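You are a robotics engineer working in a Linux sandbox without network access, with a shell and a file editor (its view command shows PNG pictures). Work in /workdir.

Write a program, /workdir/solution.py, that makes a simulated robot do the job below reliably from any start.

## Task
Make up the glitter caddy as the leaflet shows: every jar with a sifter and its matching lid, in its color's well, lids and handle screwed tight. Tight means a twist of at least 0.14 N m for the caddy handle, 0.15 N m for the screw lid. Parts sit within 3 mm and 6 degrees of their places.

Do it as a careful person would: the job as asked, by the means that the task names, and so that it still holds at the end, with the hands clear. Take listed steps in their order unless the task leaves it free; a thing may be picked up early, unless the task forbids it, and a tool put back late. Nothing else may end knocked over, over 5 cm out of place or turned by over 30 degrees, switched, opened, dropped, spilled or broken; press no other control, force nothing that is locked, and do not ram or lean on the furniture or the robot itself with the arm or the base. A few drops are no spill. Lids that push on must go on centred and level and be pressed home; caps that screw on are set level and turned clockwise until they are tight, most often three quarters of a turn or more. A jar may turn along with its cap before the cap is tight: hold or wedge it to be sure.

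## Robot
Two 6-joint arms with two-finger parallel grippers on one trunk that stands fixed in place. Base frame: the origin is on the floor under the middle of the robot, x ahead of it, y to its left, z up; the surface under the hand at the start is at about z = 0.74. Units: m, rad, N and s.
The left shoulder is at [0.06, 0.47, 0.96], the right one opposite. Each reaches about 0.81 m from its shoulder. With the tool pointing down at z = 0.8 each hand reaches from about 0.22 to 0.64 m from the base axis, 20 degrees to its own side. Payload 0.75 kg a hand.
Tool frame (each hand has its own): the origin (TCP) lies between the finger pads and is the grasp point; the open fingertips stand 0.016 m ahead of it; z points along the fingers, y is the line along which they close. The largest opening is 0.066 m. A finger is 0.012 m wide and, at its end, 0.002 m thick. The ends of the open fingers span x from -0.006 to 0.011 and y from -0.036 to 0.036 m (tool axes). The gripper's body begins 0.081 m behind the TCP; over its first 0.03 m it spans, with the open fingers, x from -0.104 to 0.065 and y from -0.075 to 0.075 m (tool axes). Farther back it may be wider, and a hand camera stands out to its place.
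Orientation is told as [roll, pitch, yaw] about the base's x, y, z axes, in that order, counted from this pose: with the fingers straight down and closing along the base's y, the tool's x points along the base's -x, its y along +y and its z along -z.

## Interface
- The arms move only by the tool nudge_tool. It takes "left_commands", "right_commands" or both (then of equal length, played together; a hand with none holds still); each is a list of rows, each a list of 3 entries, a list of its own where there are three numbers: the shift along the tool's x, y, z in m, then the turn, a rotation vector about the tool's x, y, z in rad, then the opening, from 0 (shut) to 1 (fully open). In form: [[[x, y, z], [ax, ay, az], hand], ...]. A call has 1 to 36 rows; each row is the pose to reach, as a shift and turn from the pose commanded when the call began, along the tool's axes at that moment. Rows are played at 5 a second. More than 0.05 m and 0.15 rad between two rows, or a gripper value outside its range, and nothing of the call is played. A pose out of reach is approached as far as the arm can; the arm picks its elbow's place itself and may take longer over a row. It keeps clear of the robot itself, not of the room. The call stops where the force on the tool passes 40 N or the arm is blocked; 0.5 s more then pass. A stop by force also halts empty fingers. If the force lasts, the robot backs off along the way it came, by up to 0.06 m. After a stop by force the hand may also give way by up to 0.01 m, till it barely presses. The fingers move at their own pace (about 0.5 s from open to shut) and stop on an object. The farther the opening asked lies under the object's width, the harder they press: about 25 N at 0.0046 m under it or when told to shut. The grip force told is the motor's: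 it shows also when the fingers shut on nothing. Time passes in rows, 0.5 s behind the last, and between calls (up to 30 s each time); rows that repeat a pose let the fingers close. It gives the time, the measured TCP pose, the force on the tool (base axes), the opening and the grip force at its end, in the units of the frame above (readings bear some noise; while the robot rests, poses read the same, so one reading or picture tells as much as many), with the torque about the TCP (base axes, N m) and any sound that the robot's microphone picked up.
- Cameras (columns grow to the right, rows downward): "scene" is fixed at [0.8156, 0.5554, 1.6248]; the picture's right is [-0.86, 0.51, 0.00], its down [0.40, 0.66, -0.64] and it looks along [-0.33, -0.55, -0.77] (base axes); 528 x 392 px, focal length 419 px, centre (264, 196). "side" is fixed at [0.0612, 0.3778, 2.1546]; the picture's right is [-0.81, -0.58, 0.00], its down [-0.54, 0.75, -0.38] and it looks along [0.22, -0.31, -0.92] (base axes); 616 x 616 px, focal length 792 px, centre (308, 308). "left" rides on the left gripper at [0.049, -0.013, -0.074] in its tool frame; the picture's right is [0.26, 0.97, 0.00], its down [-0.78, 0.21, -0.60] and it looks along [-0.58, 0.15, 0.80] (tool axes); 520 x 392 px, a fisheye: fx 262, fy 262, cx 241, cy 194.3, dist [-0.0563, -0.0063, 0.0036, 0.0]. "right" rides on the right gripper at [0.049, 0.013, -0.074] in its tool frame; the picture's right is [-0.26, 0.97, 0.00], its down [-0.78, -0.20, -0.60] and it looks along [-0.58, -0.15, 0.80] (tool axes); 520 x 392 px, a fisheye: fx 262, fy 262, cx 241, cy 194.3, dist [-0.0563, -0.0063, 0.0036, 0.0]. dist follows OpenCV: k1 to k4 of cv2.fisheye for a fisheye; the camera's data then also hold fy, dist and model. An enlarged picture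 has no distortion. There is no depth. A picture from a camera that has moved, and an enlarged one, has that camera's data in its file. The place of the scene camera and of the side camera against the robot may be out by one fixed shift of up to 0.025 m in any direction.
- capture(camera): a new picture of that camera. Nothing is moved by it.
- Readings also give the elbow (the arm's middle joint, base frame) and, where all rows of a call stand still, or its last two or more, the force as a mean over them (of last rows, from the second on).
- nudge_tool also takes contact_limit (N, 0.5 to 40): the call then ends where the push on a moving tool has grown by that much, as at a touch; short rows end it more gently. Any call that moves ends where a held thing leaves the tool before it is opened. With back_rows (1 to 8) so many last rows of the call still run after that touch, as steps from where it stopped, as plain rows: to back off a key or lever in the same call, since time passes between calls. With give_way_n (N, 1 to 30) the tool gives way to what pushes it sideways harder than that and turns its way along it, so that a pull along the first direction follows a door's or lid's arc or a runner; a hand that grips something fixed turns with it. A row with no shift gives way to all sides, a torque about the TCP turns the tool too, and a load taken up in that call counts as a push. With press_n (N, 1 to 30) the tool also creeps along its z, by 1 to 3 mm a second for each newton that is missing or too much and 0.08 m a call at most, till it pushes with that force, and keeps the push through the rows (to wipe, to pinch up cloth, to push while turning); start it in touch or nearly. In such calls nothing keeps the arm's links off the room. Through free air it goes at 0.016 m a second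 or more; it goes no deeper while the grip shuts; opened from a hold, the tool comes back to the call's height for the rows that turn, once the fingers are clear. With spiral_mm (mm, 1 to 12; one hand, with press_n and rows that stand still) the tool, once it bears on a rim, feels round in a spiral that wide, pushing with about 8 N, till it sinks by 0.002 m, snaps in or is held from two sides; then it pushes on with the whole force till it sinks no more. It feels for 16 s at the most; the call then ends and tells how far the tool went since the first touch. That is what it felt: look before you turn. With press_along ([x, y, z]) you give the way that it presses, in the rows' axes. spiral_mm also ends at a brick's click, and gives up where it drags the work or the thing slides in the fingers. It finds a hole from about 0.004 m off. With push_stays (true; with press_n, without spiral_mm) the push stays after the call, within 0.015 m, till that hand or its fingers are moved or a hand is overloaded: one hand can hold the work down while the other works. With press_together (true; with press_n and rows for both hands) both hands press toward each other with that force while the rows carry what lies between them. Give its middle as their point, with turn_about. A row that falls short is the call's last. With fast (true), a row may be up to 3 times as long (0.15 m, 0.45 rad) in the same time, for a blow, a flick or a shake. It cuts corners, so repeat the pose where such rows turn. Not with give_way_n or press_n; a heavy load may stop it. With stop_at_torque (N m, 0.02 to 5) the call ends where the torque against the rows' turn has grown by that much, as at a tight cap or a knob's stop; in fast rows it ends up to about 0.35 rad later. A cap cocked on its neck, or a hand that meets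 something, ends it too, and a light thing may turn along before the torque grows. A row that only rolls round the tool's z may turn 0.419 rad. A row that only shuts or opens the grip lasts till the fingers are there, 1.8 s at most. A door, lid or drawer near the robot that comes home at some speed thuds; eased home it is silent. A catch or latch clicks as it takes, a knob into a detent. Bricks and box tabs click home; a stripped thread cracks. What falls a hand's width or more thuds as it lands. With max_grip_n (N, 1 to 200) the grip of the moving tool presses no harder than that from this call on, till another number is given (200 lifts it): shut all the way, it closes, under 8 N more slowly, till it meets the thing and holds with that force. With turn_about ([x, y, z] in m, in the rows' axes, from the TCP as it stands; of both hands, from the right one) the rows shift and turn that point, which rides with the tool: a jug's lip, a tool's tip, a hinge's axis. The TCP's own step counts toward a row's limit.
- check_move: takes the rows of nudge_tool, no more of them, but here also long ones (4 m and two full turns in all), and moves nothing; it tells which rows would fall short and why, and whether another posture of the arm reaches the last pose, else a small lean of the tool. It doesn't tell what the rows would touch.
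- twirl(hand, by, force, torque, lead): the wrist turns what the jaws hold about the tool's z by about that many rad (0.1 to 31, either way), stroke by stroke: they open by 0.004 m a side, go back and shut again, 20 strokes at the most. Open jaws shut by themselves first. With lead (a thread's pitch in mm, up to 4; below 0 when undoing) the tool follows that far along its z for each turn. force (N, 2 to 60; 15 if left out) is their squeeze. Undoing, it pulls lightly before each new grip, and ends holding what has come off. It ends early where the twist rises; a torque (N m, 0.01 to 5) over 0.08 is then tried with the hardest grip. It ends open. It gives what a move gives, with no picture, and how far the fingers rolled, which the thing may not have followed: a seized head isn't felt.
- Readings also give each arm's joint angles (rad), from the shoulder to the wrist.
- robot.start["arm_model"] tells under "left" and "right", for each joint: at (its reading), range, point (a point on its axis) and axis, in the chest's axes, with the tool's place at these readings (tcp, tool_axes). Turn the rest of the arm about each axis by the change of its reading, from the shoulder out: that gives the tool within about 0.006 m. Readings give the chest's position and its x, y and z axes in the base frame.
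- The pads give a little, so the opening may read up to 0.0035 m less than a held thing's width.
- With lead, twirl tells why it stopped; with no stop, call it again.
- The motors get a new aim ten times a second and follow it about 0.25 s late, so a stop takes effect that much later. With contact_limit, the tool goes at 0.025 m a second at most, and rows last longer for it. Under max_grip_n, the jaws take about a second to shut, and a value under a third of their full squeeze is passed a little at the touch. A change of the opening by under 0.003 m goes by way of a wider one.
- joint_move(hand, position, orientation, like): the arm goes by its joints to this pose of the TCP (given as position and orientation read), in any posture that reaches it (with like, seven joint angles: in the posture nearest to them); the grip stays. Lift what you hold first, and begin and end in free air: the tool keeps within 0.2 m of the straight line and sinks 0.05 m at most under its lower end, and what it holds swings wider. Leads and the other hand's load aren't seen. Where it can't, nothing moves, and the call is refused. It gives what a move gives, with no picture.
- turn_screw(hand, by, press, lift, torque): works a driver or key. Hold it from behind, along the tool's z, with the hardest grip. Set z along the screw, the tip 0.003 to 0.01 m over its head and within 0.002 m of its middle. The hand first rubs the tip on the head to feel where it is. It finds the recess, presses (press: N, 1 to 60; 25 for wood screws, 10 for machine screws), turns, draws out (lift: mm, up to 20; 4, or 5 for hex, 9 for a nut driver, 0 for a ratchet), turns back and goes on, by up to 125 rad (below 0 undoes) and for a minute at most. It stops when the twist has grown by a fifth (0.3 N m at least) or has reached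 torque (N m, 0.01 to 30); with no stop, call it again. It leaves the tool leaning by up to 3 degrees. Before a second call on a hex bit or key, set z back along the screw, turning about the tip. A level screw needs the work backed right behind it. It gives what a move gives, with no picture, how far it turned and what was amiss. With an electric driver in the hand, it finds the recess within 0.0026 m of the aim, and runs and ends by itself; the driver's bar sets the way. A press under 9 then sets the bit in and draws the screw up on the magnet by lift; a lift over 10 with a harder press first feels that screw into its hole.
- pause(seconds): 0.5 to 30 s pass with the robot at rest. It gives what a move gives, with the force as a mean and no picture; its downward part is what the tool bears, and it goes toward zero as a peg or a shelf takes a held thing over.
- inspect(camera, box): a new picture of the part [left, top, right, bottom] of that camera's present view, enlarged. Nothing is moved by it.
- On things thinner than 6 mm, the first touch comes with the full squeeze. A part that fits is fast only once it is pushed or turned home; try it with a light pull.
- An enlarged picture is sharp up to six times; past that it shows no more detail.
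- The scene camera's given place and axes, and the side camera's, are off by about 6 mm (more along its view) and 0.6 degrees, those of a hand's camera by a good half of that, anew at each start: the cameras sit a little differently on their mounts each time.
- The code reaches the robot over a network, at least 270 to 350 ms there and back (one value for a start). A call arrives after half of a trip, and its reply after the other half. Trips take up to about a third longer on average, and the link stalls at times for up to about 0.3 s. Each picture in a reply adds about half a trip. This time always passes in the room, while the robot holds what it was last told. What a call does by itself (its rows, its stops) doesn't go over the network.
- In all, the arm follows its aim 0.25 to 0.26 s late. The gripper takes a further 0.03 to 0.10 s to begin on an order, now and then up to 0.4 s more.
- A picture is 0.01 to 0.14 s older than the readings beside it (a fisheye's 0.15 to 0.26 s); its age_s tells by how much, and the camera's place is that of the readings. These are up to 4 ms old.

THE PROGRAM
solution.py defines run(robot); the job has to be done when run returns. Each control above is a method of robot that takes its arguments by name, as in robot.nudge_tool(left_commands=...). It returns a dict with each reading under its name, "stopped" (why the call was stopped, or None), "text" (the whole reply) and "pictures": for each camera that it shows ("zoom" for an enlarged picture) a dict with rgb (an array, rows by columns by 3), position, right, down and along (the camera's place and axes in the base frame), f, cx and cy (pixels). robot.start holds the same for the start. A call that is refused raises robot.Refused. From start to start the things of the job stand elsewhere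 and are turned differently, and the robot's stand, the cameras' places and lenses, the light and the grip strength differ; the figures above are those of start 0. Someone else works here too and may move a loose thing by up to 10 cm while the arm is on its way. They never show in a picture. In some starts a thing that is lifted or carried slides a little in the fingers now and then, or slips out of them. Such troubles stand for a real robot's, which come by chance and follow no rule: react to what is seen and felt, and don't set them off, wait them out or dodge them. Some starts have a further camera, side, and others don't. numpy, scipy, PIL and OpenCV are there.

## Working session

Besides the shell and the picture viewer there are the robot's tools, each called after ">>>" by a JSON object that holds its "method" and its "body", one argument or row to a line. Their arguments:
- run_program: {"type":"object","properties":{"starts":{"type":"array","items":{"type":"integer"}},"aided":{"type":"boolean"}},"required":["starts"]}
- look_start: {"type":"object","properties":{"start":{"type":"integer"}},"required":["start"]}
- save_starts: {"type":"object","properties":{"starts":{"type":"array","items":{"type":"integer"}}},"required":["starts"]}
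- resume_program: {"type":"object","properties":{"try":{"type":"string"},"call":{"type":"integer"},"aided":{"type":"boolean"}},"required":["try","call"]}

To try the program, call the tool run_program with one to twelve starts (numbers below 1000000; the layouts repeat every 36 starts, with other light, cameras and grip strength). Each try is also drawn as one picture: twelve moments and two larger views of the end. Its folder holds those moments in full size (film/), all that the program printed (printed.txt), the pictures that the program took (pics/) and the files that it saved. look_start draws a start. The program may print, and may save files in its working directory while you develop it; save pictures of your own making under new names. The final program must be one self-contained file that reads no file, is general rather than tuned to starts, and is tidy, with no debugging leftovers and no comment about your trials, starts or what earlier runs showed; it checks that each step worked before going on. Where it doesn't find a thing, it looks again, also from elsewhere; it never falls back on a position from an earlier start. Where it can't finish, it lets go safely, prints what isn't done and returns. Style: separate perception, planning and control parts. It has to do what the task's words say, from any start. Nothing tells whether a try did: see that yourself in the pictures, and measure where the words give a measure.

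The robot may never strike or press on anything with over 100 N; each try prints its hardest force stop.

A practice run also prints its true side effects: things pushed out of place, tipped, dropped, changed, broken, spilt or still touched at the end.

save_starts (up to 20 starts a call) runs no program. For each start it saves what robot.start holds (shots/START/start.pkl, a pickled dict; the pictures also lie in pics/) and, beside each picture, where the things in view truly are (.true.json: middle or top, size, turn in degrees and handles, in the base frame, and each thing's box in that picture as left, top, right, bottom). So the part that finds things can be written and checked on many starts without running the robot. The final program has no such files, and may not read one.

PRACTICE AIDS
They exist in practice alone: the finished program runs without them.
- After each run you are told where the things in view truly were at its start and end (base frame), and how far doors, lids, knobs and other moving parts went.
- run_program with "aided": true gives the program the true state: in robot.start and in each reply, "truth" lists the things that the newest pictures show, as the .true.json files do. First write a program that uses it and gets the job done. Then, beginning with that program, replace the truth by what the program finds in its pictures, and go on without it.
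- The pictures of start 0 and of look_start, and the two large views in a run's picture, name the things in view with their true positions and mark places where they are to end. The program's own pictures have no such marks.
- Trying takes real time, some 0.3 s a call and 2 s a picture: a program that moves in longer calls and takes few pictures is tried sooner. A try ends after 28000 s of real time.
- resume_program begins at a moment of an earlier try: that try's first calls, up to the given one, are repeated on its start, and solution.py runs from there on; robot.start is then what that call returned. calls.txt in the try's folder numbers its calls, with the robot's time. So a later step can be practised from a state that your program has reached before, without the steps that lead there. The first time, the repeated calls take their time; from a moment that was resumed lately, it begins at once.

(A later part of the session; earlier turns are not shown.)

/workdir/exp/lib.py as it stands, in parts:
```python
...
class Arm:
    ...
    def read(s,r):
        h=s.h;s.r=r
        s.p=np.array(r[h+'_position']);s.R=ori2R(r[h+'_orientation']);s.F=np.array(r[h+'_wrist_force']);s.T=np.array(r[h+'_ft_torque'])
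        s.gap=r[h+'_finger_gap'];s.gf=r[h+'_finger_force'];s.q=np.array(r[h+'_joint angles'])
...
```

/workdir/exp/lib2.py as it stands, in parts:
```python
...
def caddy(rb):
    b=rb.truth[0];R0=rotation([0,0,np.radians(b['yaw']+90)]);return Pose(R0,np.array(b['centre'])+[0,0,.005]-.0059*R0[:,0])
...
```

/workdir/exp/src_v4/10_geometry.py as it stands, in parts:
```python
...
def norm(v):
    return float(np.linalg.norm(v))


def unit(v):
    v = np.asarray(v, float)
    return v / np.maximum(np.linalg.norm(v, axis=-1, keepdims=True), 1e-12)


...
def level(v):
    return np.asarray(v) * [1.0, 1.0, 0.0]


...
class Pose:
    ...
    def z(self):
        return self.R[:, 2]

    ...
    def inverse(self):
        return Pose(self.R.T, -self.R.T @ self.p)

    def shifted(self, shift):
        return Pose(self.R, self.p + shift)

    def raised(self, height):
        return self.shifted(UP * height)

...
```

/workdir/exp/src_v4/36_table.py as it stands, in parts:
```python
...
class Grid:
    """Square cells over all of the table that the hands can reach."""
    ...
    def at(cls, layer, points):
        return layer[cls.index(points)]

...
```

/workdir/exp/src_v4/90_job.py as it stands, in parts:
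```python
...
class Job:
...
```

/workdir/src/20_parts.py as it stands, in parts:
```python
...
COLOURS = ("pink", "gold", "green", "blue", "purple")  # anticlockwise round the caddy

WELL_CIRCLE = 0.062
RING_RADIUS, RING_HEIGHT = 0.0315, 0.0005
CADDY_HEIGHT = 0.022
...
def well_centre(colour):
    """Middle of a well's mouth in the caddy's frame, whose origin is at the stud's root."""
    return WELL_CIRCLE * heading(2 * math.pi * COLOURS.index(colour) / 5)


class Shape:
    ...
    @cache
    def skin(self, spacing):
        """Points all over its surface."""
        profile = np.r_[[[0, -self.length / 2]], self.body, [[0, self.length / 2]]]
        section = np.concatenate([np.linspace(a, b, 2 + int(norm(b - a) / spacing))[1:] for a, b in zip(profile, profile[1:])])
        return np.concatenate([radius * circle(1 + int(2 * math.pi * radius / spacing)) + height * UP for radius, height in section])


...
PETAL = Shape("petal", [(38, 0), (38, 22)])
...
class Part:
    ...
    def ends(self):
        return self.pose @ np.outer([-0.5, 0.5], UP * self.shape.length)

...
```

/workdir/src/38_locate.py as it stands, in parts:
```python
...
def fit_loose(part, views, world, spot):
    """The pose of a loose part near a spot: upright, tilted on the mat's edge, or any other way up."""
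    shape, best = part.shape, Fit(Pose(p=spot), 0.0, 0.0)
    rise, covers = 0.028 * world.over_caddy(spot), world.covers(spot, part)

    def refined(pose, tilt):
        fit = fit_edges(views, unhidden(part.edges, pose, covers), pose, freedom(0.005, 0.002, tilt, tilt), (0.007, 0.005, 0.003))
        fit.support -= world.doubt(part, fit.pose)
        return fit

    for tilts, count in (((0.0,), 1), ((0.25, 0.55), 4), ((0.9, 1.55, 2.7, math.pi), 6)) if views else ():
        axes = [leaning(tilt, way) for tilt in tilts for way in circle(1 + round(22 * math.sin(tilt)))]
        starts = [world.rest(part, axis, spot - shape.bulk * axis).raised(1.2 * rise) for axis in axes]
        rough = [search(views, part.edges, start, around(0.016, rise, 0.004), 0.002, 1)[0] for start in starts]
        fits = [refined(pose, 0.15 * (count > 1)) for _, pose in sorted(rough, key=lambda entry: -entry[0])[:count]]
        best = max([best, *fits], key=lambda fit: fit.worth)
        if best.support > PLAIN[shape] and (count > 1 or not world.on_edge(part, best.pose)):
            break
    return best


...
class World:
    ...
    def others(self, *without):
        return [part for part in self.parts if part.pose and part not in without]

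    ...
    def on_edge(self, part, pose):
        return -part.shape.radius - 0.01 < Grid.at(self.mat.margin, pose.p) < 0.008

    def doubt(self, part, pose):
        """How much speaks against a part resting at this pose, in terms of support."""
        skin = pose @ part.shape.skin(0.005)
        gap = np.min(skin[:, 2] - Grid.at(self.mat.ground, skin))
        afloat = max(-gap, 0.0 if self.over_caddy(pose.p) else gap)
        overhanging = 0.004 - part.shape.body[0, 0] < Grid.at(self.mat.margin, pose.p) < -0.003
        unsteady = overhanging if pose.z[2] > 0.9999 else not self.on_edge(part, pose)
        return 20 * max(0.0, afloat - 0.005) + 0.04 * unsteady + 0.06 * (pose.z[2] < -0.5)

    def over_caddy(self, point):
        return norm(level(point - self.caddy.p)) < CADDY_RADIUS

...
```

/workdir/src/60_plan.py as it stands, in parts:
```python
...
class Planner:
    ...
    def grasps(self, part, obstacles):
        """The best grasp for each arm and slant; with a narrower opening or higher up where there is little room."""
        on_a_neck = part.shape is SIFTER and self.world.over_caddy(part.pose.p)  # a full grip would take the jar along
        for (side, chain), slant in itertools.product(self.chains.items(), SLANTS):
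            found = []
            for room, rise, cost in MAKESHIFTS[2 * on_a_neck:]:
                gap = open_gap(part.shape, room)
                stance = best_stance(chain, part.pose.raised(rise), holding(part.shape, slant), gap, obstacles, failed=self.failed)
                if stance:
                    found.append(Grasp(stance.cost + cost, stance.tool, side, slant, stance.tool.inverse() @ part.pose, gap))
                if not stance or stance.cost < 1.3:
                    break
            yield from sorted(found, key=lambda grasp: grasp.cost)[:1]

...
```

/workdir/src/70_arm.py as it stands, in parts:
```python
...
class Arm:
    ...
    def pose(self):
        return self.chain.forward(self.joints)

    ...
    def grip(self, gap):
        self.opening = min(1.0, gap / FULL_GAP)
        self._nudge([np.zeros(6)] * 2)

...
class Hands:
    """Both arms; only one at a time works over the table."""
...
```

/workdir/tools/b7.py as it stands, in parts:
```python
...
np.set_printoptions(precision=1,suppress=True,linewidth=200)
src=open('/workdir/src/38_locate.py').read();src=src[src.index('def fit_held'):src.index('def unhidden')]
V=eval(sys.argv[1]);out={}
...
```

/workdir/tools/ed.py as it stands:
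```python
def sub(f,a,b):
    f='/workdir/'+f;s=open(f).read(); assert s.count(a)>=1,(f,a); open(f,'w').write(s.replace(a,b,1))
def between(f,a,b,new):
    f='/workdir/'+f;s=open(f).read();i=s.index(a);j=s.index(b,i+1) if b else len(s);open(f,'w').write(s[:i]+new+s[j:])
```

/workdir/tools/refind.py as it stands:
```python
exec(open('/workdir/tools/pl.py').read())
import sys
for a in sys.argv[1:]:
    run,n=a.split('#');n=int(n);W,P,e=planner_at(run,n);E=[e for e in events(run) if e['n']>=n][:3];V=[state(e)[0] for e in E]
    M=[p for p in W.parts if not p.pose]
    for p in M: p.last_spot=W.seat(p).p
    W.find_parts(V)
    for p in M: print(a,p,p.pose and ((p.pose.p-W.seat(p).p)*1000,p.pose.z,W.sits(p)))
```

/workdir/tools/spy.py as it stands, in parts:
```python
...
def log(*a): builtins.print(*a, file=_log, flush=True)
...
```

```bash
cd /workdir && python - <<'EOF'
exec(open('tools/ed.py').read())
f='src/38_locate.py'
sub('src/20_parts.py','WELL_CIRCLE = 0.062\n','WELL_CIRCLE, WELL_RADIUS, WELL_DEPTH = 0.062, 0.024, 0.016\n')
sub(f,'rise, covers = 0.028 * world.over_caddy(spot)','rise, covers = 0.04 * world.over_caddy(spot)')
sub(f,'.raised(1.2 * rise)','.raised(rise)')
between(f,'    def doubt(','    def over_caddy','''    def floor(self, points):
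        """The height of the table, the mat, the caddy or a well's bottom under each point, the lower one near an edge."""
        local = level(self.caddy.inverse() @ points)
        from_well = np.min([np.linalg.norm(local - well_centre(colour), axis=-1) for colour in COLOURS], axis=0)
        inside = np.minimum(from_well, np.linalg.norm(local, axis=-1)) < PETAL.radius - 0.004
        return np.where(inside, self.caddy.p[2] - WELL_DEPTH * (from_well < WELL_RADIUS + 0.004), Grid.at(self.mat.ground, points))

    def doubt(self, part, pose):
        """How much speaks against a part resting at this pose, in terms of support."""
        skin = pose @ part.shape.skin(0.005)
        gap = np.min(skin[:, 2] - self.floor(skin))
        overlaps = [other.shape.penetration(other.pose.inverse() @ skin) for other in self.others() if other.placed]
        misfit = max(-gap, 0.0 if self.over_caddy(pose.p) else gap, *overlaps)
        overhanging = 0.004 - part.shape.body[0, 0] < Grid.at(self.mat.margin, pose.p) < -0.003
        unsteady = overhanging if pose.z[2] > 0.9999 else not self.on_edge(part, pose)
        return 20 * max(0.0, misfit - 0.005) + 0.04 * unsteady + 0.06 * (pose.z[2] < -0.5)

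''')
sub('src/20_parts.py','''    @cache
    def skin(''','''    def penetration(self, points):
        """How far the deepest of some points, given in its own frame, lies inside it."""
        radii, heights = np.linalg.norm(points[:, :2], axis=1), points[:, 2]
        return float(np.max(np.minimum(np.interp(heights, *self.body.T[::-1]) - radii, self.length / 2 - np.abs(heights))))

    @cache
    def skin(''')
EOF
cat > inject.py <<'EOF'
# dev only: let go of the load on purpose to practise the recovery
_rng = np.random.default_rng(int(abs(_spy.start['right_position'][0]) * 1e5) + 1)
_dropped = Counter(); _P_DROP = 0.5
_travel = Hands.travel
def _travel_and_drop(s, arm, goal):
    part = arm.load
    if part and _dropped[part] < 1 and 'insert' in [f.name for f in traceback.extract_stack()]:
        _dropped[part] += 1
        if _rng.random() < _P_DROP:
            back = unit(level(arm.pose.p - goal.p)) * _rng.choice([0, 0, .02, .04, .07])
            _travel(s, arm, goal.shifted(back + [*_rng.normal(0, .006, 2), 0]))
            log('INJECT #%d' % _spy.n, part, (part.pose.p - s.world.caddy.p) * 1000)
            arm.load = None; arm.grip(arm.gap + .006); arm.load = part
            _job.tries[part] = 0
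            arm.grip(0.0)
    _travel(s, arm, goal)
Hands.travel = _travel_and_drop
Job.TRIES = 10
EOF
./build.sh; python tools/refind.py 042_start27#268
```

```text
042_start27#268 jar for the green well (array([ 0.26, -1.99,  0.7 ]), array([-0.  ,  0.02,  1.  ]), np.True_)
```

```bash
cd /workdir && python - <<'EOF'
exec(open('tools/ed.py').read())
f='src/38_locate.py'
sub(f,'''        overlaps = [other.shape.penetration(other.pose.inverse() @ skin) for other in self.others() if other.placed]
''','''        wall = pose @ part.shape.skin(0.005, ends=False)
        overlaps = [other.shape.penetration(other.pose.inverse() @ wall) for other in self.others() if other.placed]
''')
sub('src/20_parts.py','''    def skin(self, spacing):
        """Points all over its surface."""
        profile = np.r_[[[0, -self.length / 2]], self.body, [[0, self.length / 2]]]
''','''    def skin(self, spacing, ends=True):
        """Points all over its surface, with or without its two flat ends."""
        profile = np.r_[[[0, -self.length / 2]], self.body, [[0, self.length / 2]]] if ends else self.body
''')
EOF
./build.sh; python tools/refind.py 042_start27#268
```

```text
042_start27#268 jar for the green well (array([ 0.26, -1.99,  0.7 ]), array([-0.  ,  0.02,  1.  ]), np.True_)
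```

>>> {"method": "run_program", "body": {
  "starts": [27,2,9,10],
  "aided": true
}}

```text
start 27: the program ran to its end; ended at 1685 s after 855 calls; force stops 0; side effects: none; picture: runs/043_start27/film.png
truly, at the start (base frame, m): caddy base middle [0.481, -0.06, 0.765], turned 94.0 degrees; sifter middle [0.487, 0.301, 0.756], turned 90.0 degrees; sealed glitter jar middle [0.291, 0.34, 0.776], turned 8.0 degrees; sifter middle [0.436, 0.224, 0.756], turned -32.0 degrees; sealed glitter jar middle [0.27, 0.167, 0.773], turned -58.0 degrees; sifter middle [0.572, -0.214, 0.756], turned 42.0 degrees; sealed glitter jar middle [0.358, 0.233, 0.776], turned 49.0 degrees; sifter middle [0.293, 0.099, 0.756], turned -16.0 degrees; sealed glitter jar middle [0.418, 0.449, 0.772], turned 53.0 degrees; sifter middle [0.328, -0.228, 0.756], turned -171.0 degrees; sealed glitter jar middle [0.562, 0.098, 0.776], turned 106.0 degrees; caddy handle middle [0.298, -0.361, 0.804], turned 108.0 degrees; screw lid middle [0.421, -0.443, 0.756], turned -148.0 degrees; screw lid middle [0.489, -0.276, 0.759], turned -114.0 degrees; screw lid middle [0.652, -0.294, 0.751], turned 143.0 degrees; screw lid middle [0.295, -0.149, 0.759], turned -109.0 degrees
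truly, at the end (base frame, m): caddy base middle [0.378, -0.078, 0.765], turned 88.0 degrees; sifter middle [0.433, -0.045, 0.812], turned 38.0 degrees; sealed glitter jar middle [0.32, -0.077, 0.782], turned 35.0 degrees; sifter middle [0.32, -0.077, 0.812], turned -62.0 degrees; sealed glitter jar middle [0.364, -0.137, 0.782], turned 82.0 degrees; sifter middle [0.434, -0.116, 0.812], turned 57.0 degrees; sealed glitter jar middle [0.434, -0.117, 0.782], turned -101.0 degrees; sifter middle [0.366, -0.02, 0.812], turned -16.0 degrees; sealed glitter jar middle [0.434, -0.044, 0.782], turned -1.0 degrees; sifter middle [0.364, -0.136, 0.812], turned -170.0 degrees; sealed glitter jar middle [0.366, -0.02, 0.782], turned 76.0 degrees; caddy handle middle [0.298, -0.361, 0.804], turned 108.0 degrees; screw lid middle [0.421, -0.442, 0.756], turned -148.0 degrees; screw lid middle [0.489, -0.276, 0.759], turned -114.0 degrees; screw lid middle [0.652, -0.294, 0.751], turned 143.0 degrees; screw lid middle [0.514, -0.193, 0.759], turned -17.0 degrees
Stopped: too many tries with the lid for the blue well. Not done: lid for the pink well, lid for the gold well, lid for the green well, lid for the blue well, lid for the purple well, handle
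done 10/16, calls 855, pictures 218, cpu 243 s, setbacks 14

start 2: the program ran to its end; ended at 1900 s after 893 calls; force stops 0; side effects: none; picture: runs/043_start2/film.png
truly, at the start (base frame, m): caddy base middle [0.502, 0.011, 0.765], turned 100.0 degrees; sifter middle [0.58, 0.373, 0.756], turned 78.0 degrees; sealed glitter jar middle [0.475, 0.305, 0.776], turned -1.0 degrees; sifter middle [0.538, 0.194, 0.756], turned 125.0 degrees; sealed glitter jar middle [0.328, 0.178, 0.776], turned -64.0 degrees; sifter middle [0.341, 0.101, 0.756], turned 8.0 degrees; sealed glitter jar middle [0.375, 0.429, 0.776], turned -102.0 degrees; sifter middle [0.275, -0.097, 0.752], turned -19.0 degrees; sealed glitter jar middle [0.549, 0.277, 0.776], turned 96.0 degrees; sifter middle [0.478, -0.355, 0.756], turned -11.0 degrees; sealed glitter jar middle [0.316, 0.291, 0.776], turned -147.0 degrees; caddy handle middle [0.585, -0.206, 0.804], turned -2.0 degrees; screw lid middle [0.304, -0.197, 0.759], turned -91.0 degrees; screw lid middle [0.678, -0.254, 0.751], turned 163.0 degrees; screw lid middle [0.457, -0.251, 0.759], turned 124.0 degrees; screw lid middle [0.516, -0.442, 0.756], turned -22.0 degrees
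truly, at the end (base frame, m): caddy base middle [0.372, -0.08, 0.765], turned 100.0 degrees; sifter middle [0.345, -0.111, 0.798], turned -129.0 degrees; sealed glitter jar middle [0.323, -0.094, 0.786], turned -144.0 degrees; sifter middle [0.42, -0.033, 0.812], turned -4.0 degrees; sealed glitter jar middle [0.368, -0.14, 0.782], turned 29.0 degrees; sifter middle [0.349, -0.022, 0.812], turned -89.0 degrees; sealed glitter jar middle [0.433, -0.107, 0.782], turned 4.0 degrees; sifter middle [0.368, -0.14, 0.812], turned 78.0 degrees; sealed glitter jar middle [0.42, -0.033, 0.782], turned -38.0 degrees; sifter middle [0.429, -0.106, 0.818], turned -175.0 degrees; sealed glitter jar middle [0.349, -0.022, 0.782], turned 98.0 degrees; caddy handle middle [0.585, -0.206, 0.804], turned -2.0 degrees; screw lid middle [0.304, -0.197, 0.759], turned -91.0 degrees; screw lid middle [0.678, -0.254, 0.751], turned 163.0 degrees; screw lid middle [0.482, -0.215, 0.759], turned -123.0 degrees; screw lid middle [0.42, -0.033, 0.811], turned 43.0 degrees
Stopped: too many tries with the lid for the green well. Not done: lid for the pink well, lid for the gold well, lid for the green well, handle
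done 12/16, calls 893, pictures 226, cpu 325 s, setbacks 11

start 9: the program ran to its end; ended at 1068 s after 544 calls; force stops 0; side effects: none; picture: runs/043_start9/film.png
truly, at the start (base frame, m): caddy base middle [0.486, 0.0, 0.765], turned -90.0 degrees; sifter middle [0.421, 0.361, 0.756], turned 28.0 degrees; sealed glitter jar middle [0.526, 0.35, 0.776], turned 116.0 degrees; sifter middle [0.269, -0.219, 0.749], turned 44.0 degrees; sealed glitter jar middle [0.431, 0.446, 0.773], turned 27.0 degrees; sifter middle [0.269, 0.196, 0.749], turned -80.0 degrees; sealed glitter jar middle [0.469, 0.256, 0.776], turned 111.0 degrees; sifter middle [0.546, -0.289, 0.756], turned 6.0 degrees; sealed glitter jar middle [0.333, 0.272, 0.776], turned 101.0 degrees; sifter middle [0.385, -0.227, 0.756], turned -14.0 degrees; sealed glitter jar middle [0.354, 0.402, 0.776], turned -107.0 degrees; caddy handle middle [0.607, -0.387, 0.804], turned -73.0 degrees; screw lid middle [0.431, -0.29, 0.759], turned -169.0 degrees; screw lid middle [0.538, -0.411, 0.759], turned 59.0 degrees; screw lid middle [0.324, -0.028, 0.759], turned -116.0 degrees; screw lid middle [0.625, -0.265, 0.757], turned -161.0 degrees
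truly, at the end (base frame, m): caddy base middle [0.385, -0.079, 0.765], turned -90.0 degrees; sifter middle [0.314, -0.243, 0.766], turned -138.0 degrees; sealed glitter jar middle [0.442, -0.079, 0.782], turned 86.0 degrees; sifter middle [0.328, -0.116, 0.812], turned 49.0 degrees; sealed glitter jar middle [0.397, -0.02, 0.782], turned -79.0 degrees; sifter middle [0.269, 0.196, 0.749], turned -80.0 degrees; sealed glitter jar middle [0.328, -0.042, 0.782], turned 81.0 degrees; sifter middle [0.397, -0.139, 0.812], turned 36.0 degrees; sealed glitter jar middle [0.327, -0.116, 0.782], turned 100.0 degrees; sifter middle [0.441, -0.079, 0.812], turned 0.0 degrees; sealed glitter jar middle [0.398, -0.139, 0.782], turned 88.0 degrees; caddy handle middle [0.607, -0.387, 0.804], turned -73.0 degrees; screw lid middle [0.431, -0.29, 0.759], turned -169.0 degrees; screw lid middle [0.538, -0.411, 0.759], turned 59.0 degrees; screw lid middle [0.489, -0.206, 0.759], turned 5.0 degrees; screw lid middle [0.625, -0.265, 0.757], turned -161.0 degrees
Stopped: too many tries with the sifter for the gold well. Not done: lid for the pink well, lid for the gold well, lid for the green well, lid for the blue well, lid for the purple well, sifter for the gold well, sifter for the green well, handle
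done 8/16, calls 544, pictures 148, cpu 180 s, setbacks 5

start 10: the program ran to its end; ended at 1657 s after 868 calls; force stops 0; side effects: none; picture: runs/043_start10/film.png
truly, at the start (base frame, m): caddy base middle [0.486, -0.05, 0.765], turned -90.0 degrees; sifter middle [0.28, 0.372, 0.754], turned 60.0 degrees; sealed glitter jar middle [0.528, 0.281, 0.776], turned -132.0 degrees; sifter middle [0.349, 0.217, 0.756], turned -116.0 degrees; sealed glitter jar middle [0.287, 0.084, 0.776], turned -48.0 degrees; sifter middle [0.443, -0.192, 0.756], turned -72.0 degrees; sealed glitter jar middle [0.268, 0.277, 0.772], turned -171.0 degrees; sifter middle [0.3, -0.198, 0.756], turned -23.0 degrees; sealed glitter jar middle [0.431, 0.225, 0.776], turned 146.0 degrees; sifter middle [0.29, -0.042, 0.756], turned -3.0 degrees; sealed glitter jar middle [0.489, 0.126, 0.776], turned -52.0 degrees; caddy handle middle [0.402, -0.542, 0.796], turned -18.0 degrees; screw lid middle [0.486, -0.43, 0.759], turned -71.0 degrees; screw lid middle [0.342, -0.381, 0.759], turned -174.0 degrees; screw lid middle [0.415, -0.288, 0.759], turned 154.0 degrees; screw lid middle [0.554, -0.298, 0.759], turned 114.0 degrees
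truly, at the end (base frame, m): caddy base middle [0.376, -0.068, 0.765], turned -90.0 degrees; sifter middle [0.319, -0.031, 0.812], turned -18.0 degrees; sealed glitter jar middle [0.432, -0.067, 0.782], turned 176.0 degrees; sifter middle [0.39, -0.008, 0.812], turned -116.0 degrees; sealed glitter jar middle [0.39, -0.008, 0.782], turned 21.0 degrees; sifter middle [0.433, -0.066, 0.812], turned -67.0 degrees; sealed glitter jar middle [0.32, -0.032, 0.782], turned 173.0 degrees; sifter middle [0.319, -0.103, 0.818], turned 55.0 degrees; sealed glitter jar middle [0.32, -0.104, 0.782], turned 115.0 degrees; sifter middle [0.389, -0.126, 0.812], turned -14.0 degrees; sealed glitter jar middle [0.389, -0.126, 0.782], turned -67.0 degrees; caddy handle middle [0.402, -0.542, 0.796], turned -18.0 degrees; screw lid middle [0.486, -0.43, 0.759], turned -71.0 degrees; screw lid middle [0.504, -0.175, 0.759], turned 137.0 degrees; screw lid middle [0.415, -0.288, 0.759], turned 154.0 degrees; screw lid middle [0.554, -0.298, 0.759], turned 114.0 degrees
Stopped: too many tries with the lid for the gold well. Not done: lid for the pink well, lid for the gold well, lid for the green well, lid for the blue well, lid for the purple well, handle
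done 10/16, calls 868, pictures 219, cpu 240 s, setbacks 13
```

```bash
cd /workdir && ls runs | tail -8 && wc -l src/*.py && cat inject.py && for s in 27 2; do echo "== $s"; grep "SETBACK\|INJECT\|STEP\|ROUND" runs/043_start$s/log.txt | cut -c1-200; done
```

```text
042_start0
042_start27
042_start3
042_start33
043_start10
043_start2
043_start27
043_start9
   18 src/00_head.py
  107 src/10_geometry.py
   98 src/20_parts.py
   26 src/22_gripper.py
  103 src/30_view.py
  207 src/32_fit.py
  119 src/36_table.py
   17 src/37_caddy.py
  237 src/38_locate.py
   93 src/44_calibration.py
   86 src/50_chain.py
  281 src/60_plan.py
  207 src/70_arm.py
  155 src/75_scout.py
  244 src/80_work.py
   78 src/90_job.py
 2076 total
# dev only: let go of the load on purpose to practise the recovery
_rng = np.random.default_rng(int(abs(_spy.start['right_position'][0]) * 1e5) + 1)
_dropped = Counter(); _P_DROP = 0.5
_travel = Hands.travel
def _travel_and_drop(s, arm, goal):
    part = arm.load
    if part and _dropped[part] < 1 and 'insert' in [f.name for f in traceback.extract_stack()]:
        _dropped[part] += 1
        if _rng.random() < _P_DROP:
            back = unit(level(arm.pose.p - goal.p)) * _rng.choice([0, 0, .02, .04, .07])
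            _travel(s, arm, goal.shifted(back + [*_rng.normal(0, .006, 2), 0]))
            log('INJECT #%d' % _spy.n, part, (part.pose.p - s.world.caddy.p) * 1000)
            arm.load = None; arm.grip(arm.gap + .006); arm.load = part
            _job.tries[part] = 0
            arm.grip(0.0)
    _travel(s, arm, goal)
Hands.travel = _travel_and_drop
Job.TRIES = 10
== 27
STEP #0 get_bearings first look
STEP #50 find first look
STEP #50 _fetch_caddy caddy
STEP #83 transfer jar for the green well
STEP #103 transfer jar for the gold well
ROUND gold jar [268.8 165.4 771.9] ax[-16.6  -0.4] TRUE d[0.  0.8 1.1] tilt 17 yaw -58.0
STEP #139 transfer jar for the blue well
ROUND blue jar [416.5 449.3 770.4] ax[ 0.5 14.2] TRUE d[ 0.4 -1.2  1.6] tilt 14 yaw 53.0
SETBACK #147 the jar for the blue well isn't where it was sup -0.12 vis 1.00
STEP #147 _recover jar for the blue well
ROUND blue jar [472.3 476.5 765.4] ax[0. 0.] TRUE d[ 0.6 -1.4  2.6] tilt 0 yaw 77.0
STEP #153 transfer jar for the blue well
INJECT #166 jar for the blue well [48.5 98.3 77.9]
SETBACK #168 the jar for the blue well slipped out of the fingers sup 0.55 vis 0.67
STEP #168 _recover jar for the blue well
ROUND blue jar [ 407.6 -202.4  783. ] ax[0.8 8.3 5.5] TRUE d[-46.   65.6  -1. ] tilt 0 yaw 82.0
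STEP #178 transfer jar for the blue well
ROUND blue jar None 
SETBACK #185 the jar for the blue well isn't where it was sup 0.87 vis 1.00
STEP #185 _recover jar for the blue well
ROUND blue jar [431.7  20.4 774.9] ax[0. 0.] TRUE d[-0.  -1.4  1.1] tilt 0 yaw 16.0
STEP #193 transfer jar for the blue well
STEP #215 transfer jar for the pink well
INJECT #226 jar for the pink well [-63.9   4.4  80.4]
SETBACK #228 the jar for the pink well slipped out of the fingers sup 0.72 vis 0.64
STEP #228 _recover jar for the pink well
STEP #238 transfer jar for the pink well
ROUND pink jar None 
SETBACK #245 the jar for the pink well isn't where it was sup 0.32 vis 3.00
STEP #245 _recover jar for the pink well
ROUND pink jar None 
STEP #251 transfer jar for the pink well
ROUND pink jar [325.7 -87.9 787.3] ax[ 4.7 -6.7  5.8] TRUE d[ 0.   0.6 -0.3] tilt 54 yaw -9.0
STEP #299 transfer jar for the purple well
INJECT #310 jar for the purple well [-23.8  86.3  77.6]
SETBACK #312 the jar for the purple well slipped out of the fingers sup 0.56 vis 0.65
STEP #312 _recover jar for the purple well
STEP #322 transfer jar for the purple well
ROUND purple jar None 
SETBACK #329 the jar for the purple well isn't where it was sup 0.26 vis 3.00
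STEP #329 _recover jar for the purple well
ROUND purple jar None 
STEP #335 transfer jar for the purple well
ROUND purple jar [357.2   7.2 798.4] ax[0. 0.] TRUE d[-0.3 -0.5 -0.4] tilt 0 yaw 76.0
STEP #381 transfer sifter for the green well
STEP #401 transfer sifter for the gold well
STEP #426 transfer sifter for the blue well
INJECT #437 sifter for the blue well [69.6 52.5 67.6]
SETBACK #439 the sifter for the blue well slipped out of the fingers sup 0.83 vis 0.72
STEP #439 _recover sifter for the blue well
ROUND white sifter [493.2  17.6 754.9] ax[0. 0.] TRUE d[-0.4 -1.   1.1] tilt 0 yaw 60.0
STEP #449 transfer sifter for the blue well
STEP #466 transfer sifter for the pink well
STEP #487 transfer sifter for the purple well
STEP #509 transfer lid for the blue well
INJECT #521 lid for the blue well [23.3 25.9 74.2]
SETBACK #523 the lid for the blue well slipped out of the fingers sup 1.02 vis 0.41
STEP #523 _recover lid for the blue well
ROUND blue lid [385.6 -64.1 789.3] ax[ 6.8 17.5] TRUE d[ 0.1 -0.2 -0.3] tilt 157 yaw 36.0
STEP #534 transfer lid for the blue well
ROUND blue lid [385.5 -64.3 788.6] ax[ 9.2 20.6] TRUE d[ 0.3 -0.   0.4] tilt 157 yaw 36.0
STEP #555 transfer lid for the blue well
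SETBACK #611 the lid for the blue well didn't go in sup 0.87 vis 0.70
STEP #611 _recover lid for the blue well
ROUND blue lid [ 511.2 -192.3  758.5] ax[-0.4 -0.3] TRUE d[-0.4  0.9  0.5] tilt 180 yaw -111.0
STEP #629 transfer lid for the blue well
SETBACK #683 the lid for the blue well didn't go in sup 0.87 vis 0.69
STEP #683 _recover lid for the blue well
ROUND blue lid [ 512.4 -195.3  759.5] ax[-0.3 -0. ] TRUE d[-0.7  0.9 -0.5] tilt 180 yaw 42.0
STEP #701 transfer lid for the blue well
SETBACK #754 the lid for the blue well didn't go in sup 0.88 vis 0.67
STEP #754 _recover lid for the blue well
ROUND blue lid [ 512.7 -191.7  759.4] ax[-0.2 -0.1] TRUE d[-1.   0.3 -0.4] tilt 180 yaw -167.0
STEP #772 transfer lid for the blue well
SETBACK #836 the lid for the blue well didn't go in sup 0.89 vis 0.67
STEP #836 _recover lid for the blue well
ROUND blue lid [ 513.  -194.6  759.3] ax[-0.3 -0.1] TRUE d[-0.3  0.1 -0.3] tilt 180 yaw -17.0
STEP #854 transfer lid for the blue well
SETBACK #854 too many tries with the lid for the blue well sup 0.79 vis 0.99
== 2
STEP #0 get_bearings first look
STEP #50 find first look
STEP #50 _fetch_caddy caddy
ROUND white sifter [278.9 -94.7 751.5] ax[-21.6  -0.4] TRUE d[ 0.5 -0.1  0.5] tilt 22 yaw -19.0
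STEP #88 transfer jar for the green well
ROUND green jar [376.4 431.8 775.9] ax[0.4 0. ] TRUE d[-0.1  0.   0.1] tilt 0 yaw -102.0
INJECT #107 jar for the green well [32.4 -9.1 54.8]
STEP #126 transfer jar for the gold well
STEP #149 transfer jar for the blue well
STEP #169 transfer jar for the pink well
STEP #191 transfer jar for the purple well
STEP #211 transfer sifter for the green well
STEP #230 transfer sifter for the gold well
INJECT #239 sifter for the gold well [ 15.5 -58.7  71.7]
SETBACK #241 the sifter for the gold well slipped out of the fingers sup 0.90 vis 0.41
STEP #241 _recover sifter for the gold well
ROUND white sifter [ 539.1 -287.9  765.8] ax[7.8 6.3 0.5] TRUE d[-1.5  1.7  0.2] tilt 90 yaw -54.0
STEP #251 transfer sifter for the gold well
ROUND white sifter [ 537.5 -286.5  766.3] ax[8. 6. 0.] TRUE d[ 0.   0.3 -0.3] tilt 90 yaw -54.0
STEP #272 transfer sifter for the gold well
ROUND white sifter [ 536.1 -286.4  766.4] ax[ 3.4 -9.4 -0.1] TRUE d[-0.5  0.2 -0.4] tilt 90 yaw 20.0
STEP #295 transfer sifter for the gold well
STEP #316 transfer sifter for the blue well
STEP #354 transfer sifter for the pink well
STEP #384 transfer sifter for the purple well
STEP #402 transfer lid for the blue well
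ROUND blue lid [ 522.2 -438.1  756.9] ax[  0.5 -14.4] TRUE d[ 0.2 -0.2 -0.9] tilt 15 yaw -22.0
INJECT #420 lid for the blue well [20.1 15.2 73. ]
SETBACK #422 the lid for the blue well slipped out of the fingers sup 0.91 vis 0.71
STEP #422 _recover lid for the blue well
ROUND blue lid [408.4 -62.6 794.1] ax[5.2 8.4 1.6] TRUE d[-1.1 -3.4 -1.1] tilt 90 yaw 145.0
STEP #433 transfer lid for the blue well
ROUND blue lid [407.2 -64.9 792.9] ax[5.6 8.2 0.4] TRUE d[ 0.1 -1.1  0.1] tilt 90 yaw 145.0
SETBACK #443 the lid for the blue well isn't where it was sup 0.34 vis 1.00
STEP #443 _recover lid for the blue well
ROUND blue lid [407.3 -65.4 792.4] ax[5.8 8.2 0. ] TRUE d[-0.  -0.5  0.6] tilt 90 yaw 145.0
STEP #451 transfer lid for the blue well
ROUND blue lid [406.6 -65.7 793.5] ax[-5.7 -8.2 -0.2] TRUE d[ 0.7 -0.3 -0.5] tilt 90 yaw 145.0
SETBACK #474 the lid for the blue well slipped out of the fingers sup 0.74 vis 0.87
STEP #474 _recover lid for the blue well
ROUND blue lid [408.4 -70.6 794.5] ax[-7.3 -6.8 -0.9] TRUE d[ 0.9 -1.3 -1.5] tilt 90 yaw 130.0
STEP #486 transfer lid for the blue well
ROUND blue lid [408.  -71.7 793.6] ax[-7.6 -6.5 -0.2] TRUE d[ 1.3 -0.3 -0.6] tilt 90 yaw 130.0
STEP #514 transfer lid for the blue well
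STEP #538 tighten lid for the blue well
STEP #553 transfer lid for the purple well
ROUND purple lid [ 390.3 -424.5  759.3] ax[0. 0.] 
INJECT #571 lid for the purple well [-61.1  50.7  74.9]
SETBACK #573 the lid for the purple well slipped out of the fingers sup 0.86 vis 0.66
STEP #573 _recover lid for the purple well
ROUND purple lid [272.8 -30.8 757.2] ax[-12.6   0.6] 
STEP #584 transfer lid for the purple well
ROUND purple lid [272.9 -31.5 757.3] ax[16.7 -4.1] 
STEP #613 transfer lid for the purple well
ROUND purple lid [318.6  83.  770.9] ax[-8.4 -5.4  0. ] 
STEP #637 transfer lid for the purple well
ROUND purple lid [ 379.  -246.3  771.1] ax[ 5.8 -8.2  0.3] 
STEP #662 transfer lid for the purple well
STEP #682 tighten lid for the purple well
STEP #695 transfer lid for the green well
SETBACK #707 the sifter for the green well isn't where it was sup 0.87 vis 0.73
STEP #707 _recover lid for the green well
ROUND white sifter [ 440.9 -104.8  814.5] ax[0. 0.] TRUE d[0.6 0.  3.5] tilt 180 yaw 76.0
STEP #725 transfer sifter for the green well
ROUND white sifter [ 441.2 -104.2  812.6] ax[0. 0.] TRUE d[ 0.3 -0.6  5.4] tilt 180 yaw 76.0
STEP #731 transfer lid for the green well
SETBACK #762 the lid for the green well sits badly in the fingers sup 0.92 vis 0.47
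STEP #762 _recover lid for the green well
STEP #780 transfer lid for the green well
STEP #798 tighten lid for the green well
SETBACK #800 the lid for the green well isn't where it was sup 0.51 vis 0.81
STEP #800 _recover lid for the green well
ROUND green lid [431.8 -96.1 821.1] ax[-6.8 18.2] TRUE d[ 0.6  0.2 -1.1] tilt 21 yaw -31.0
STEP #809 transfer lid for the green well
ROUND green lid [431.8 -96.  820.5] ax[-6.8 19.8] TRUE d[ 0.7  0.2 -0.5] tilt 21 yaw -31.0
SETBACK #826 the sifter for the green well isn't where it was sup 0.83 vis 0.73
STEP #826 _recover lid for the green well
ROUND green lid [ 485.9 -213.   759.2] ax[-0.6 -0.3] TRUE d[ 0.3  0.5 -0.2] tilt 0 yaw 87.0
ROUND white sifter [ 431.8 -101.3  814.6] ax[0. 0.] TRUE d[0.7 0.4 3.4] tilt 180 yaw -175.0
STEP #844 transfer sifter for the green well
ROUND green lid [ 485.9 -213.   759.2] ax[-0.6 -0.3] TRUE d[ 0.3  0.5 -0.2] tilt 0 yaw 87.0
ROUND white sifter [ 432.3 -101.2  812.3] ax[0. 0.] TRUE d[0.1 0.3 5.7] tilt 180 yaw -175.0
STEP #850 transfer lid for the green well
SETBACK #882 the lid for the green well sits badly in the fingers sup 0.91 vis 0.56
STEP #882 _recover lid for the green well
SETBACK #882 too many tries with the lid for the green well sup 0.91 vis 0.56
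```

```bash
cd /workdir && cat src/90_job.py src/80_work.py
```

```text
# ======================================================================
# Control: the job
# ======================================================================

class Job:
    TRIES = 16  # steps and recoveries for each part, and for the caddy

    def __init__(self, robot):
        self.world = World()
        self.hands = Hands(robot, self.world)
        self.planner = Planner(self.world, {side: arm.chain for side, arm in self.hands.arms.items()})
        self.scout = Scout(self.hands, self.world)
        self.handler = Handler(self.hands, self.world, self.planner, self.scout)
        self.tries = Counter()

    def assemble(self):
        while self.world.mat is None:
            self._attempt("first look", self.scout.get_bearings)
        self._attempt("first look", self.scout.find, self.world.parts)
        self._keep_caddy_in_reach()
        sequence = self.planner.sequence()
        while True:
            if part := next((part for part in sequence if not part.done), None):
                self._keep_caddy_in_reach()
                self._attempt(part, self.handler.tighten if part.placed else self.handler.transfer, part)
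            elif self._attempt("last look", self.scout.check_result):
                return

    def wind_up(self):
        """Puts down whatever is still held and takes the hands away."""
        for step in (self.handler.clear, self.hands.park):
            for _ in range(3):
                with suppress(Setback):
                    step(self.hands.working)
                    break

    def _keep_caddy_in_reach(self):
        while not (self.planner.caddy_in_reach() or any(part.placed for part in self.world.parts)):
            self._attempt("caddy", self._fetch_caddy)

    def _fetch_caddy(self):
        track = self.planner.caddy_track()
        for part in self.planner.in_the_way(track):
            self.handler.transfer(part, track)
        if not self.planner.in_the_way(track):
            self.handler.drag_caddy(track[-1])

    def _attempt(self, subject, step, *arguments):
        """Takes a step and tells whether it worked; if not, gets ready for another try."""
        self.tries[subject] += 1
        if self.tries[subject] > self.TRIES:
            raise Setback(f"too many tries with the {subject}")
        try:
            step(*arguments)
            return True
        except Setback:
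            self._attempt(subject, self._recover)
            return False

    def _recover(self):
        world, arm, part = self.world, self.hands.working, self.handler.subject
        if world.mat is None:
            return
        site = world.caddy.p if part is None or part.whereabouts is None else part.whereabouts
        self.handler.clear(arm)
        if norm(level(site - world.caddy.p)) < 2 * CADDY_RADIUS:
            self.scout.find_caddy_again(arm)
        self.scout.look_round(arm, level(site) + UP * MAT_TOP)


def run(robot):
    job = Job(robot)
    try:
        job.assemble()
    except Setback as setback:
        print(f"Stopped: {setback}. Not done:", ", ".join(str(part) for part in job.world.parts if not part.done))
    finally:
        job.wind_up()
# ======================================================================
# Control: handling the parts
# ======================================================================

@dataclass(frozen=True)
class Thread:
    catch: float  # the height over the seat at which it catches
    strokes: int  # of the wrist, after the first, till it is home
    torque: float
    press: float  # keeps the jar or the caddy from turning along in the last twist
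    pace: float  # of that twist, in rad a row


@dataclass(frozen=True)
class Fitting:
    """How a part goes into its place; heights are over its seat."""
    rim: float  # where it lands if it is far off centre
    stages: tuple  # the heights to aim for in turn, each with the one that has to be reached
    bare: float  # how much of its foot the fingers have to leave free
    thread: Thread = None


FITTINGS = {
    JAR: Fitting(0.017, ((0.011, 0.015), (0.0, 0.005)), 0.012),
    SIFTER: Fitting(0.0056, ((-0.001, 0.0027),), 0.0033),
    LID: Fitting(0.021, ((0.015, 0.019), (0.0035, 0.0075)), 0.0, Thread(0.005, 1, 0.15, 21.0, 0.03)),
    HANDLE: Fitting(0.012, ((0.006, 0.01),), 0.07, Thread(0.004, 4, 0.14, 8.0, 0.015)),
}


class Handler:
    """Picks parts up, sets them down or in, and screws them tight."""

    START_ROLL = -2.6

    def __init__(self, hands, world, planner, scout):
        self.hands, self.world, self.planner, self.scout = hands, world, planner, scout
        self.subject = None  # the part that was last worked on, or None for the caddy

    def transfer(self, part, keep_out=None):
        """Takes a part to its seat or, where one grasp can't do that, to a better spot."""
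        self.subject, thread = part, FITTINGS[part.shape].thread
        self.scout.find([part])
        if not part.pose:
            raise Setback(f"the {part} wasn't found")
        if self.world.is_awkward(part):
            self.scout.examine(part)
        if thread and self.world.sits(part, thread.catch):
            part.placed = True
        elif self.world.sits(part):
            self.world.settle(part)
        elif plan := self.planner.transfer(part, keep_out):
            arm = self.pick(part, plan.grasp)
            if not plan.seats:
                self.put_down(arm, plan.goal)
            elif thread:
                self.start_thread(arm)
            else:
                self.set_in(arm)
        else:
            raise Setback(f"the {part} is out of reach")

    def pick(self, part, grasp):
        """Looks at a part from close by, then grasps and lifts it."""
        arm = self.hands.take(grasp.side)
        arm.opening = 1.0
        self.planner.failed.append(grasp.tool)
        self.hands.travel(arm, grasp.tool @ STAND_OFF @ Pose(p=[0.02 * (grasp.tool.z[2] < -0.95), 0, 0]))
        self.scout.spot(arm, part)
        self._close_on(arm, part.shape, brought_to(grasp.tool, grasp.hold, part.pose), grasp.gap)
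        arm.load, arm.hold = part, centred(arm.pose.inverse() @ part.pose, part.shape)
        arm.move(arm.pose.raised(LIFT))
        self.planner.failed.clear()
        self.scout.check_hold(arm)
        return arm

    def _close_on(self, arm, shape, grasp, gap=None):
        if norm(arm.pose.p - grasp.p) > 0.03:
            arm.opening = (gap or open_gap(shape, ROOM_TO_GRASP)) / FULL_GAP
            arm.move(grasp.shifted(-0.037 * grasp.z))
        arm.line_up(grasp.shifted(-0.001 * grasp.z), grasp.z, 0.0012)
        arm.move(grasp, 0.01)
        arm.grip(0.0)
        if not arm.holds(shape):
            raise Setback(f"the fingers missed the {shape.name}")

    def _bring_over(self, arm, goal, height):
        """Carries the load up to the goal, and looks at it again if it has slid on the way.

        Returns a picture of both and the tool's pose at the goal."""
        part = arm.load
        foot, obstacles = goal.p - UP * part.shape.depth(goal.z), Obstacles(self.world, part, *self.world.under(part))
        for closeness in (0.45, 0.15, 0.3):
            roll = self.START_ROLL if FITTINGS[part.shape].thread else arm.joints[5]
            stance = self.planner.release(part, arm.side, arm.hold, goal, obstacles, roll)
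            if stance is None or stance.cost > 2 * Planner.TOLERABLE:
                raise Setback(f"the {part} can't be set down as it is held")
            self.planner.failed.append(stance.tool)
            self.hands.travel(arm, peeping_pose(arm.eye, stance.tool.raised(height), foot, closeness))
            self.planner.failed.pop()
            view = arm.zoom([foot, part.spot], 0.04)
            if self.scout.check_hold(arm, view):
                break
        return view, stance.tool

    def put_down(self, arm, goal):
        """Sets the load on the mat."""
        part = arm.load
        _, tool = self._bring_over(arm, goal, 0.04)
        tool = brought_to(tool, arm.hold, goal)
        arm.move(tool.raised(0.012))
        arm.move(tool.raised(max(-0.001, MAT_TOP - np.min((tool @ finger_skins(arm.gap))[..., 2]))), 0.006)
        self._leave(arm)
        self.scout.spot(arm, part)

    def _leave(self, arm):
        arm.let_go()
        arm.move(arm.pose.raised(LIFT))

    def insert(self, arm):
        """Lowers the load into or onto its seat, with a new look each time that it lands on a rim."""
        world, part = self.world, arm.load
        fitting, under = FITTINGS[part.shape], world.under(part)
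        top = max([other.cloud[:, 2].max() for other in world.parts if other.placed] + [world.caddy.p[2] + STUD.length])
        for shift in (np.zeros(3), np.zeros(3), *0.001 * circle(3)):
            seat = world.seat(part)
            view, tool = self._bring_over(arm, seat, top + 0.014 + part.shape.length / 2 - seat.p[2])
            askew = norm(arm.hold.z[:2]) > 0.08 or norm(level(arm.hold @ (UP * part.shape.grip))) > 0.0045
            bare = np.min(arm.hold.inverse() @ finger_skins(arm.gap) @ UP) + part.shape.length / 2
            if bare < fitting.bare or (askew and fitting.thread):
                raise Setback(f"the {part} sits badly in the fingers")
            self.scout.check_caddy([view])
            if under:
                self.scout.centre(view, under[-1])
                shift = shift + 0.6 * level(under[-1].pose.p - under[0].pose.p)
            if self._lower(arm, brought_to(tool, arm.hold, world.seat(part).shifted(shift))):
                return
        raise Setback(f"the {part} didn't go in")

    def _lower(self, arm, home):
        """Lowers the load past each rim in turn; False, and back above them, if it landed on one."""
        fitting, foot = FITTINGS[arm.load.shape], arm.hold @ (-UP * arm.load.shape.length / 2)
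        arm.move(home.raised(max(arm.pose.p[2] - home.p[2] - 0.004, fitting.rim + 0.012)))
        arm.line_up(home.raised(fitting.rim + 0.001), -UP, 0.0006, foot)
        for aim, limit in fitting.stages:
            arm.move(home.raised(aim), 0.005)
            if arm.pose.p[2] - home.p[2] > limit:
                arm.move(home.raised(fitting.rim + 0.01))
                return False
        return True

    def set_in(self, arm):
        """Puts a jar or a sifter in its place."""
        self.insert(arm)
        self._finish(arm)

    def _finish(self, arm):
        part = arm.load
        self._leave(arm)
        part.pose = self.world.seat(part)
        self.scout.confirm([arm.zoom(part.ends, 0.05)], [part])

    def start_thread(self, arm):
        self.insert(arm)
        arm.load.placed = True
        self._run_down(arm)
        arm.let_go()

    @staticmethod
    def _run_down(arm):
        """One long, light stroke; True if the thread came home with a rise of the torque."""
        return arm.twist(4.8, 0.145, 4.0, 0.12)

    def tighten(self, part):
        """Runs a lid or the handle home, stroke by stroke, and twists it tight."""
        arm, thread = self.hands.take(SCREWING_SIDE), FITTINGS[part.shape].thread
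        self.subject = part
        for stroke in range(1, thread.strokes + 7):
            self._take_anew(arm, part)
            if not self._run_down(arm) and stroke < thread.strokes:
                arm.let_go()
                continue
            margin = np.interp(stroke - thread.strokes, [0, 1, 4], [0.04, 0.025, 0.015])
            met = arm.twist(0.38, thread.pace, min(thread.press, 0.8 * arm.squeeze), thread.torque + margin)
            slid = part.pose.p[2] < self.world.seat(part).p[2] - 0.01  # then the fingers may be turning the jar instead
            if met and not slid:
                self._finish(arm)
                return
            self._leave(arm)
            part.pose = self.world.seat(part)
        raise Setback(f"the {part} didn't get tight")

    def _take_anew(self, arm, part):
        """Grips a part on its thread with the wrist wound back."""
        world, hold = self.world, holding(part.shape, 0.0)
        if norm(arm.pose @ hold.p - part.pose.p) < 0.02:
            arm.roll_to(self.START_ROLL)
        else:
            obstacles = Obstacles(world, part, *world.under(part))
            stance = self.planner.release(part, arm.side, hold, Pose(p=part.pose.p), obstacles, self.START_ROLL)
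            if stance is None:
                raise Setback(f"the {part} is out of reach")
            self.hands.travel(arm, stance.tool.raised(0.045))
        self.scout.measure([arm.zoom(part.ends, 0.036)], part)
        if part.pose.p[2] > world.seat(part).p[2] + FITTINGS[part.shape].thread.catch + 0.003:
            part.placed = False
            arm.move(arm.pose.raised(LIFT))
            raise Setback(f"the {part} hasn't caught its thread")
        self._close_on(arm, part.shape, brought_to(arm.pose, hold, Pose(p=part.pose.p)))
        arm.load, arm.hold = part, hold

    def drag_caddy(self, station):
        """Slides the caddy over the mat by its stud."""
        world, arm = self.world, self.hands.take(SCREWING_SIDE)
        self.subject = None
        stud, obstacles = Pose(p=world.caddy.p + UP * STUD.length / 2), Obstacles(world, STUD, above=0.0)
        stances = [best_stance(arm.chain, stud, holding(STUD, slant), open_gap(STUD, ROOM_TO_GRASP), obstacles) for slant in SLANTS]
        stance = min(filter(None, stances), key=lambda stance: stance.cost, default=None)
        if stance is None:
            raise Setback("the caddy is out of reach")
        self.hands.travel(arm, stance.tool.shifted(-0.08 * stance.tool.z))
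        self.scout.check_caddy([arm.zoom(world.caddy.p, CADDY_RADIUS)])
        grasp = stance.tool.shifted(level(world.caddy.p - stud.p))
        self._close_on(arm, STUD, grasp)
        for share in (0.9, 1.0):
            arm.move(grasp.shifted(share * level(station - world.caddy.p)), 0.012)
        world.move_caddy(world.caddy.shifted(level(arm.pose.p - grasp.p)))
        arm.relax()
        self._leave(arm)
        self.scout.find_caddy_again(arm)

    def clear(self, arm):
        """Empties a hand after a setback, without dropping anything, and lifts it away."""
        if arm.load and not arm.load.placed:
            arm.move(arm.pose.raised(0.02))
            self.scout.check_hold(arm)
            goal = self.planner.put_down(arm.load, arm.side, arm.hold)
            if goal is None:
                raise Setback(f"there is no place to put the {arm.load} down")
            self.put_down(arm, goal)
        elif arm.opening == 0.0:
            self._leave(arm)
```

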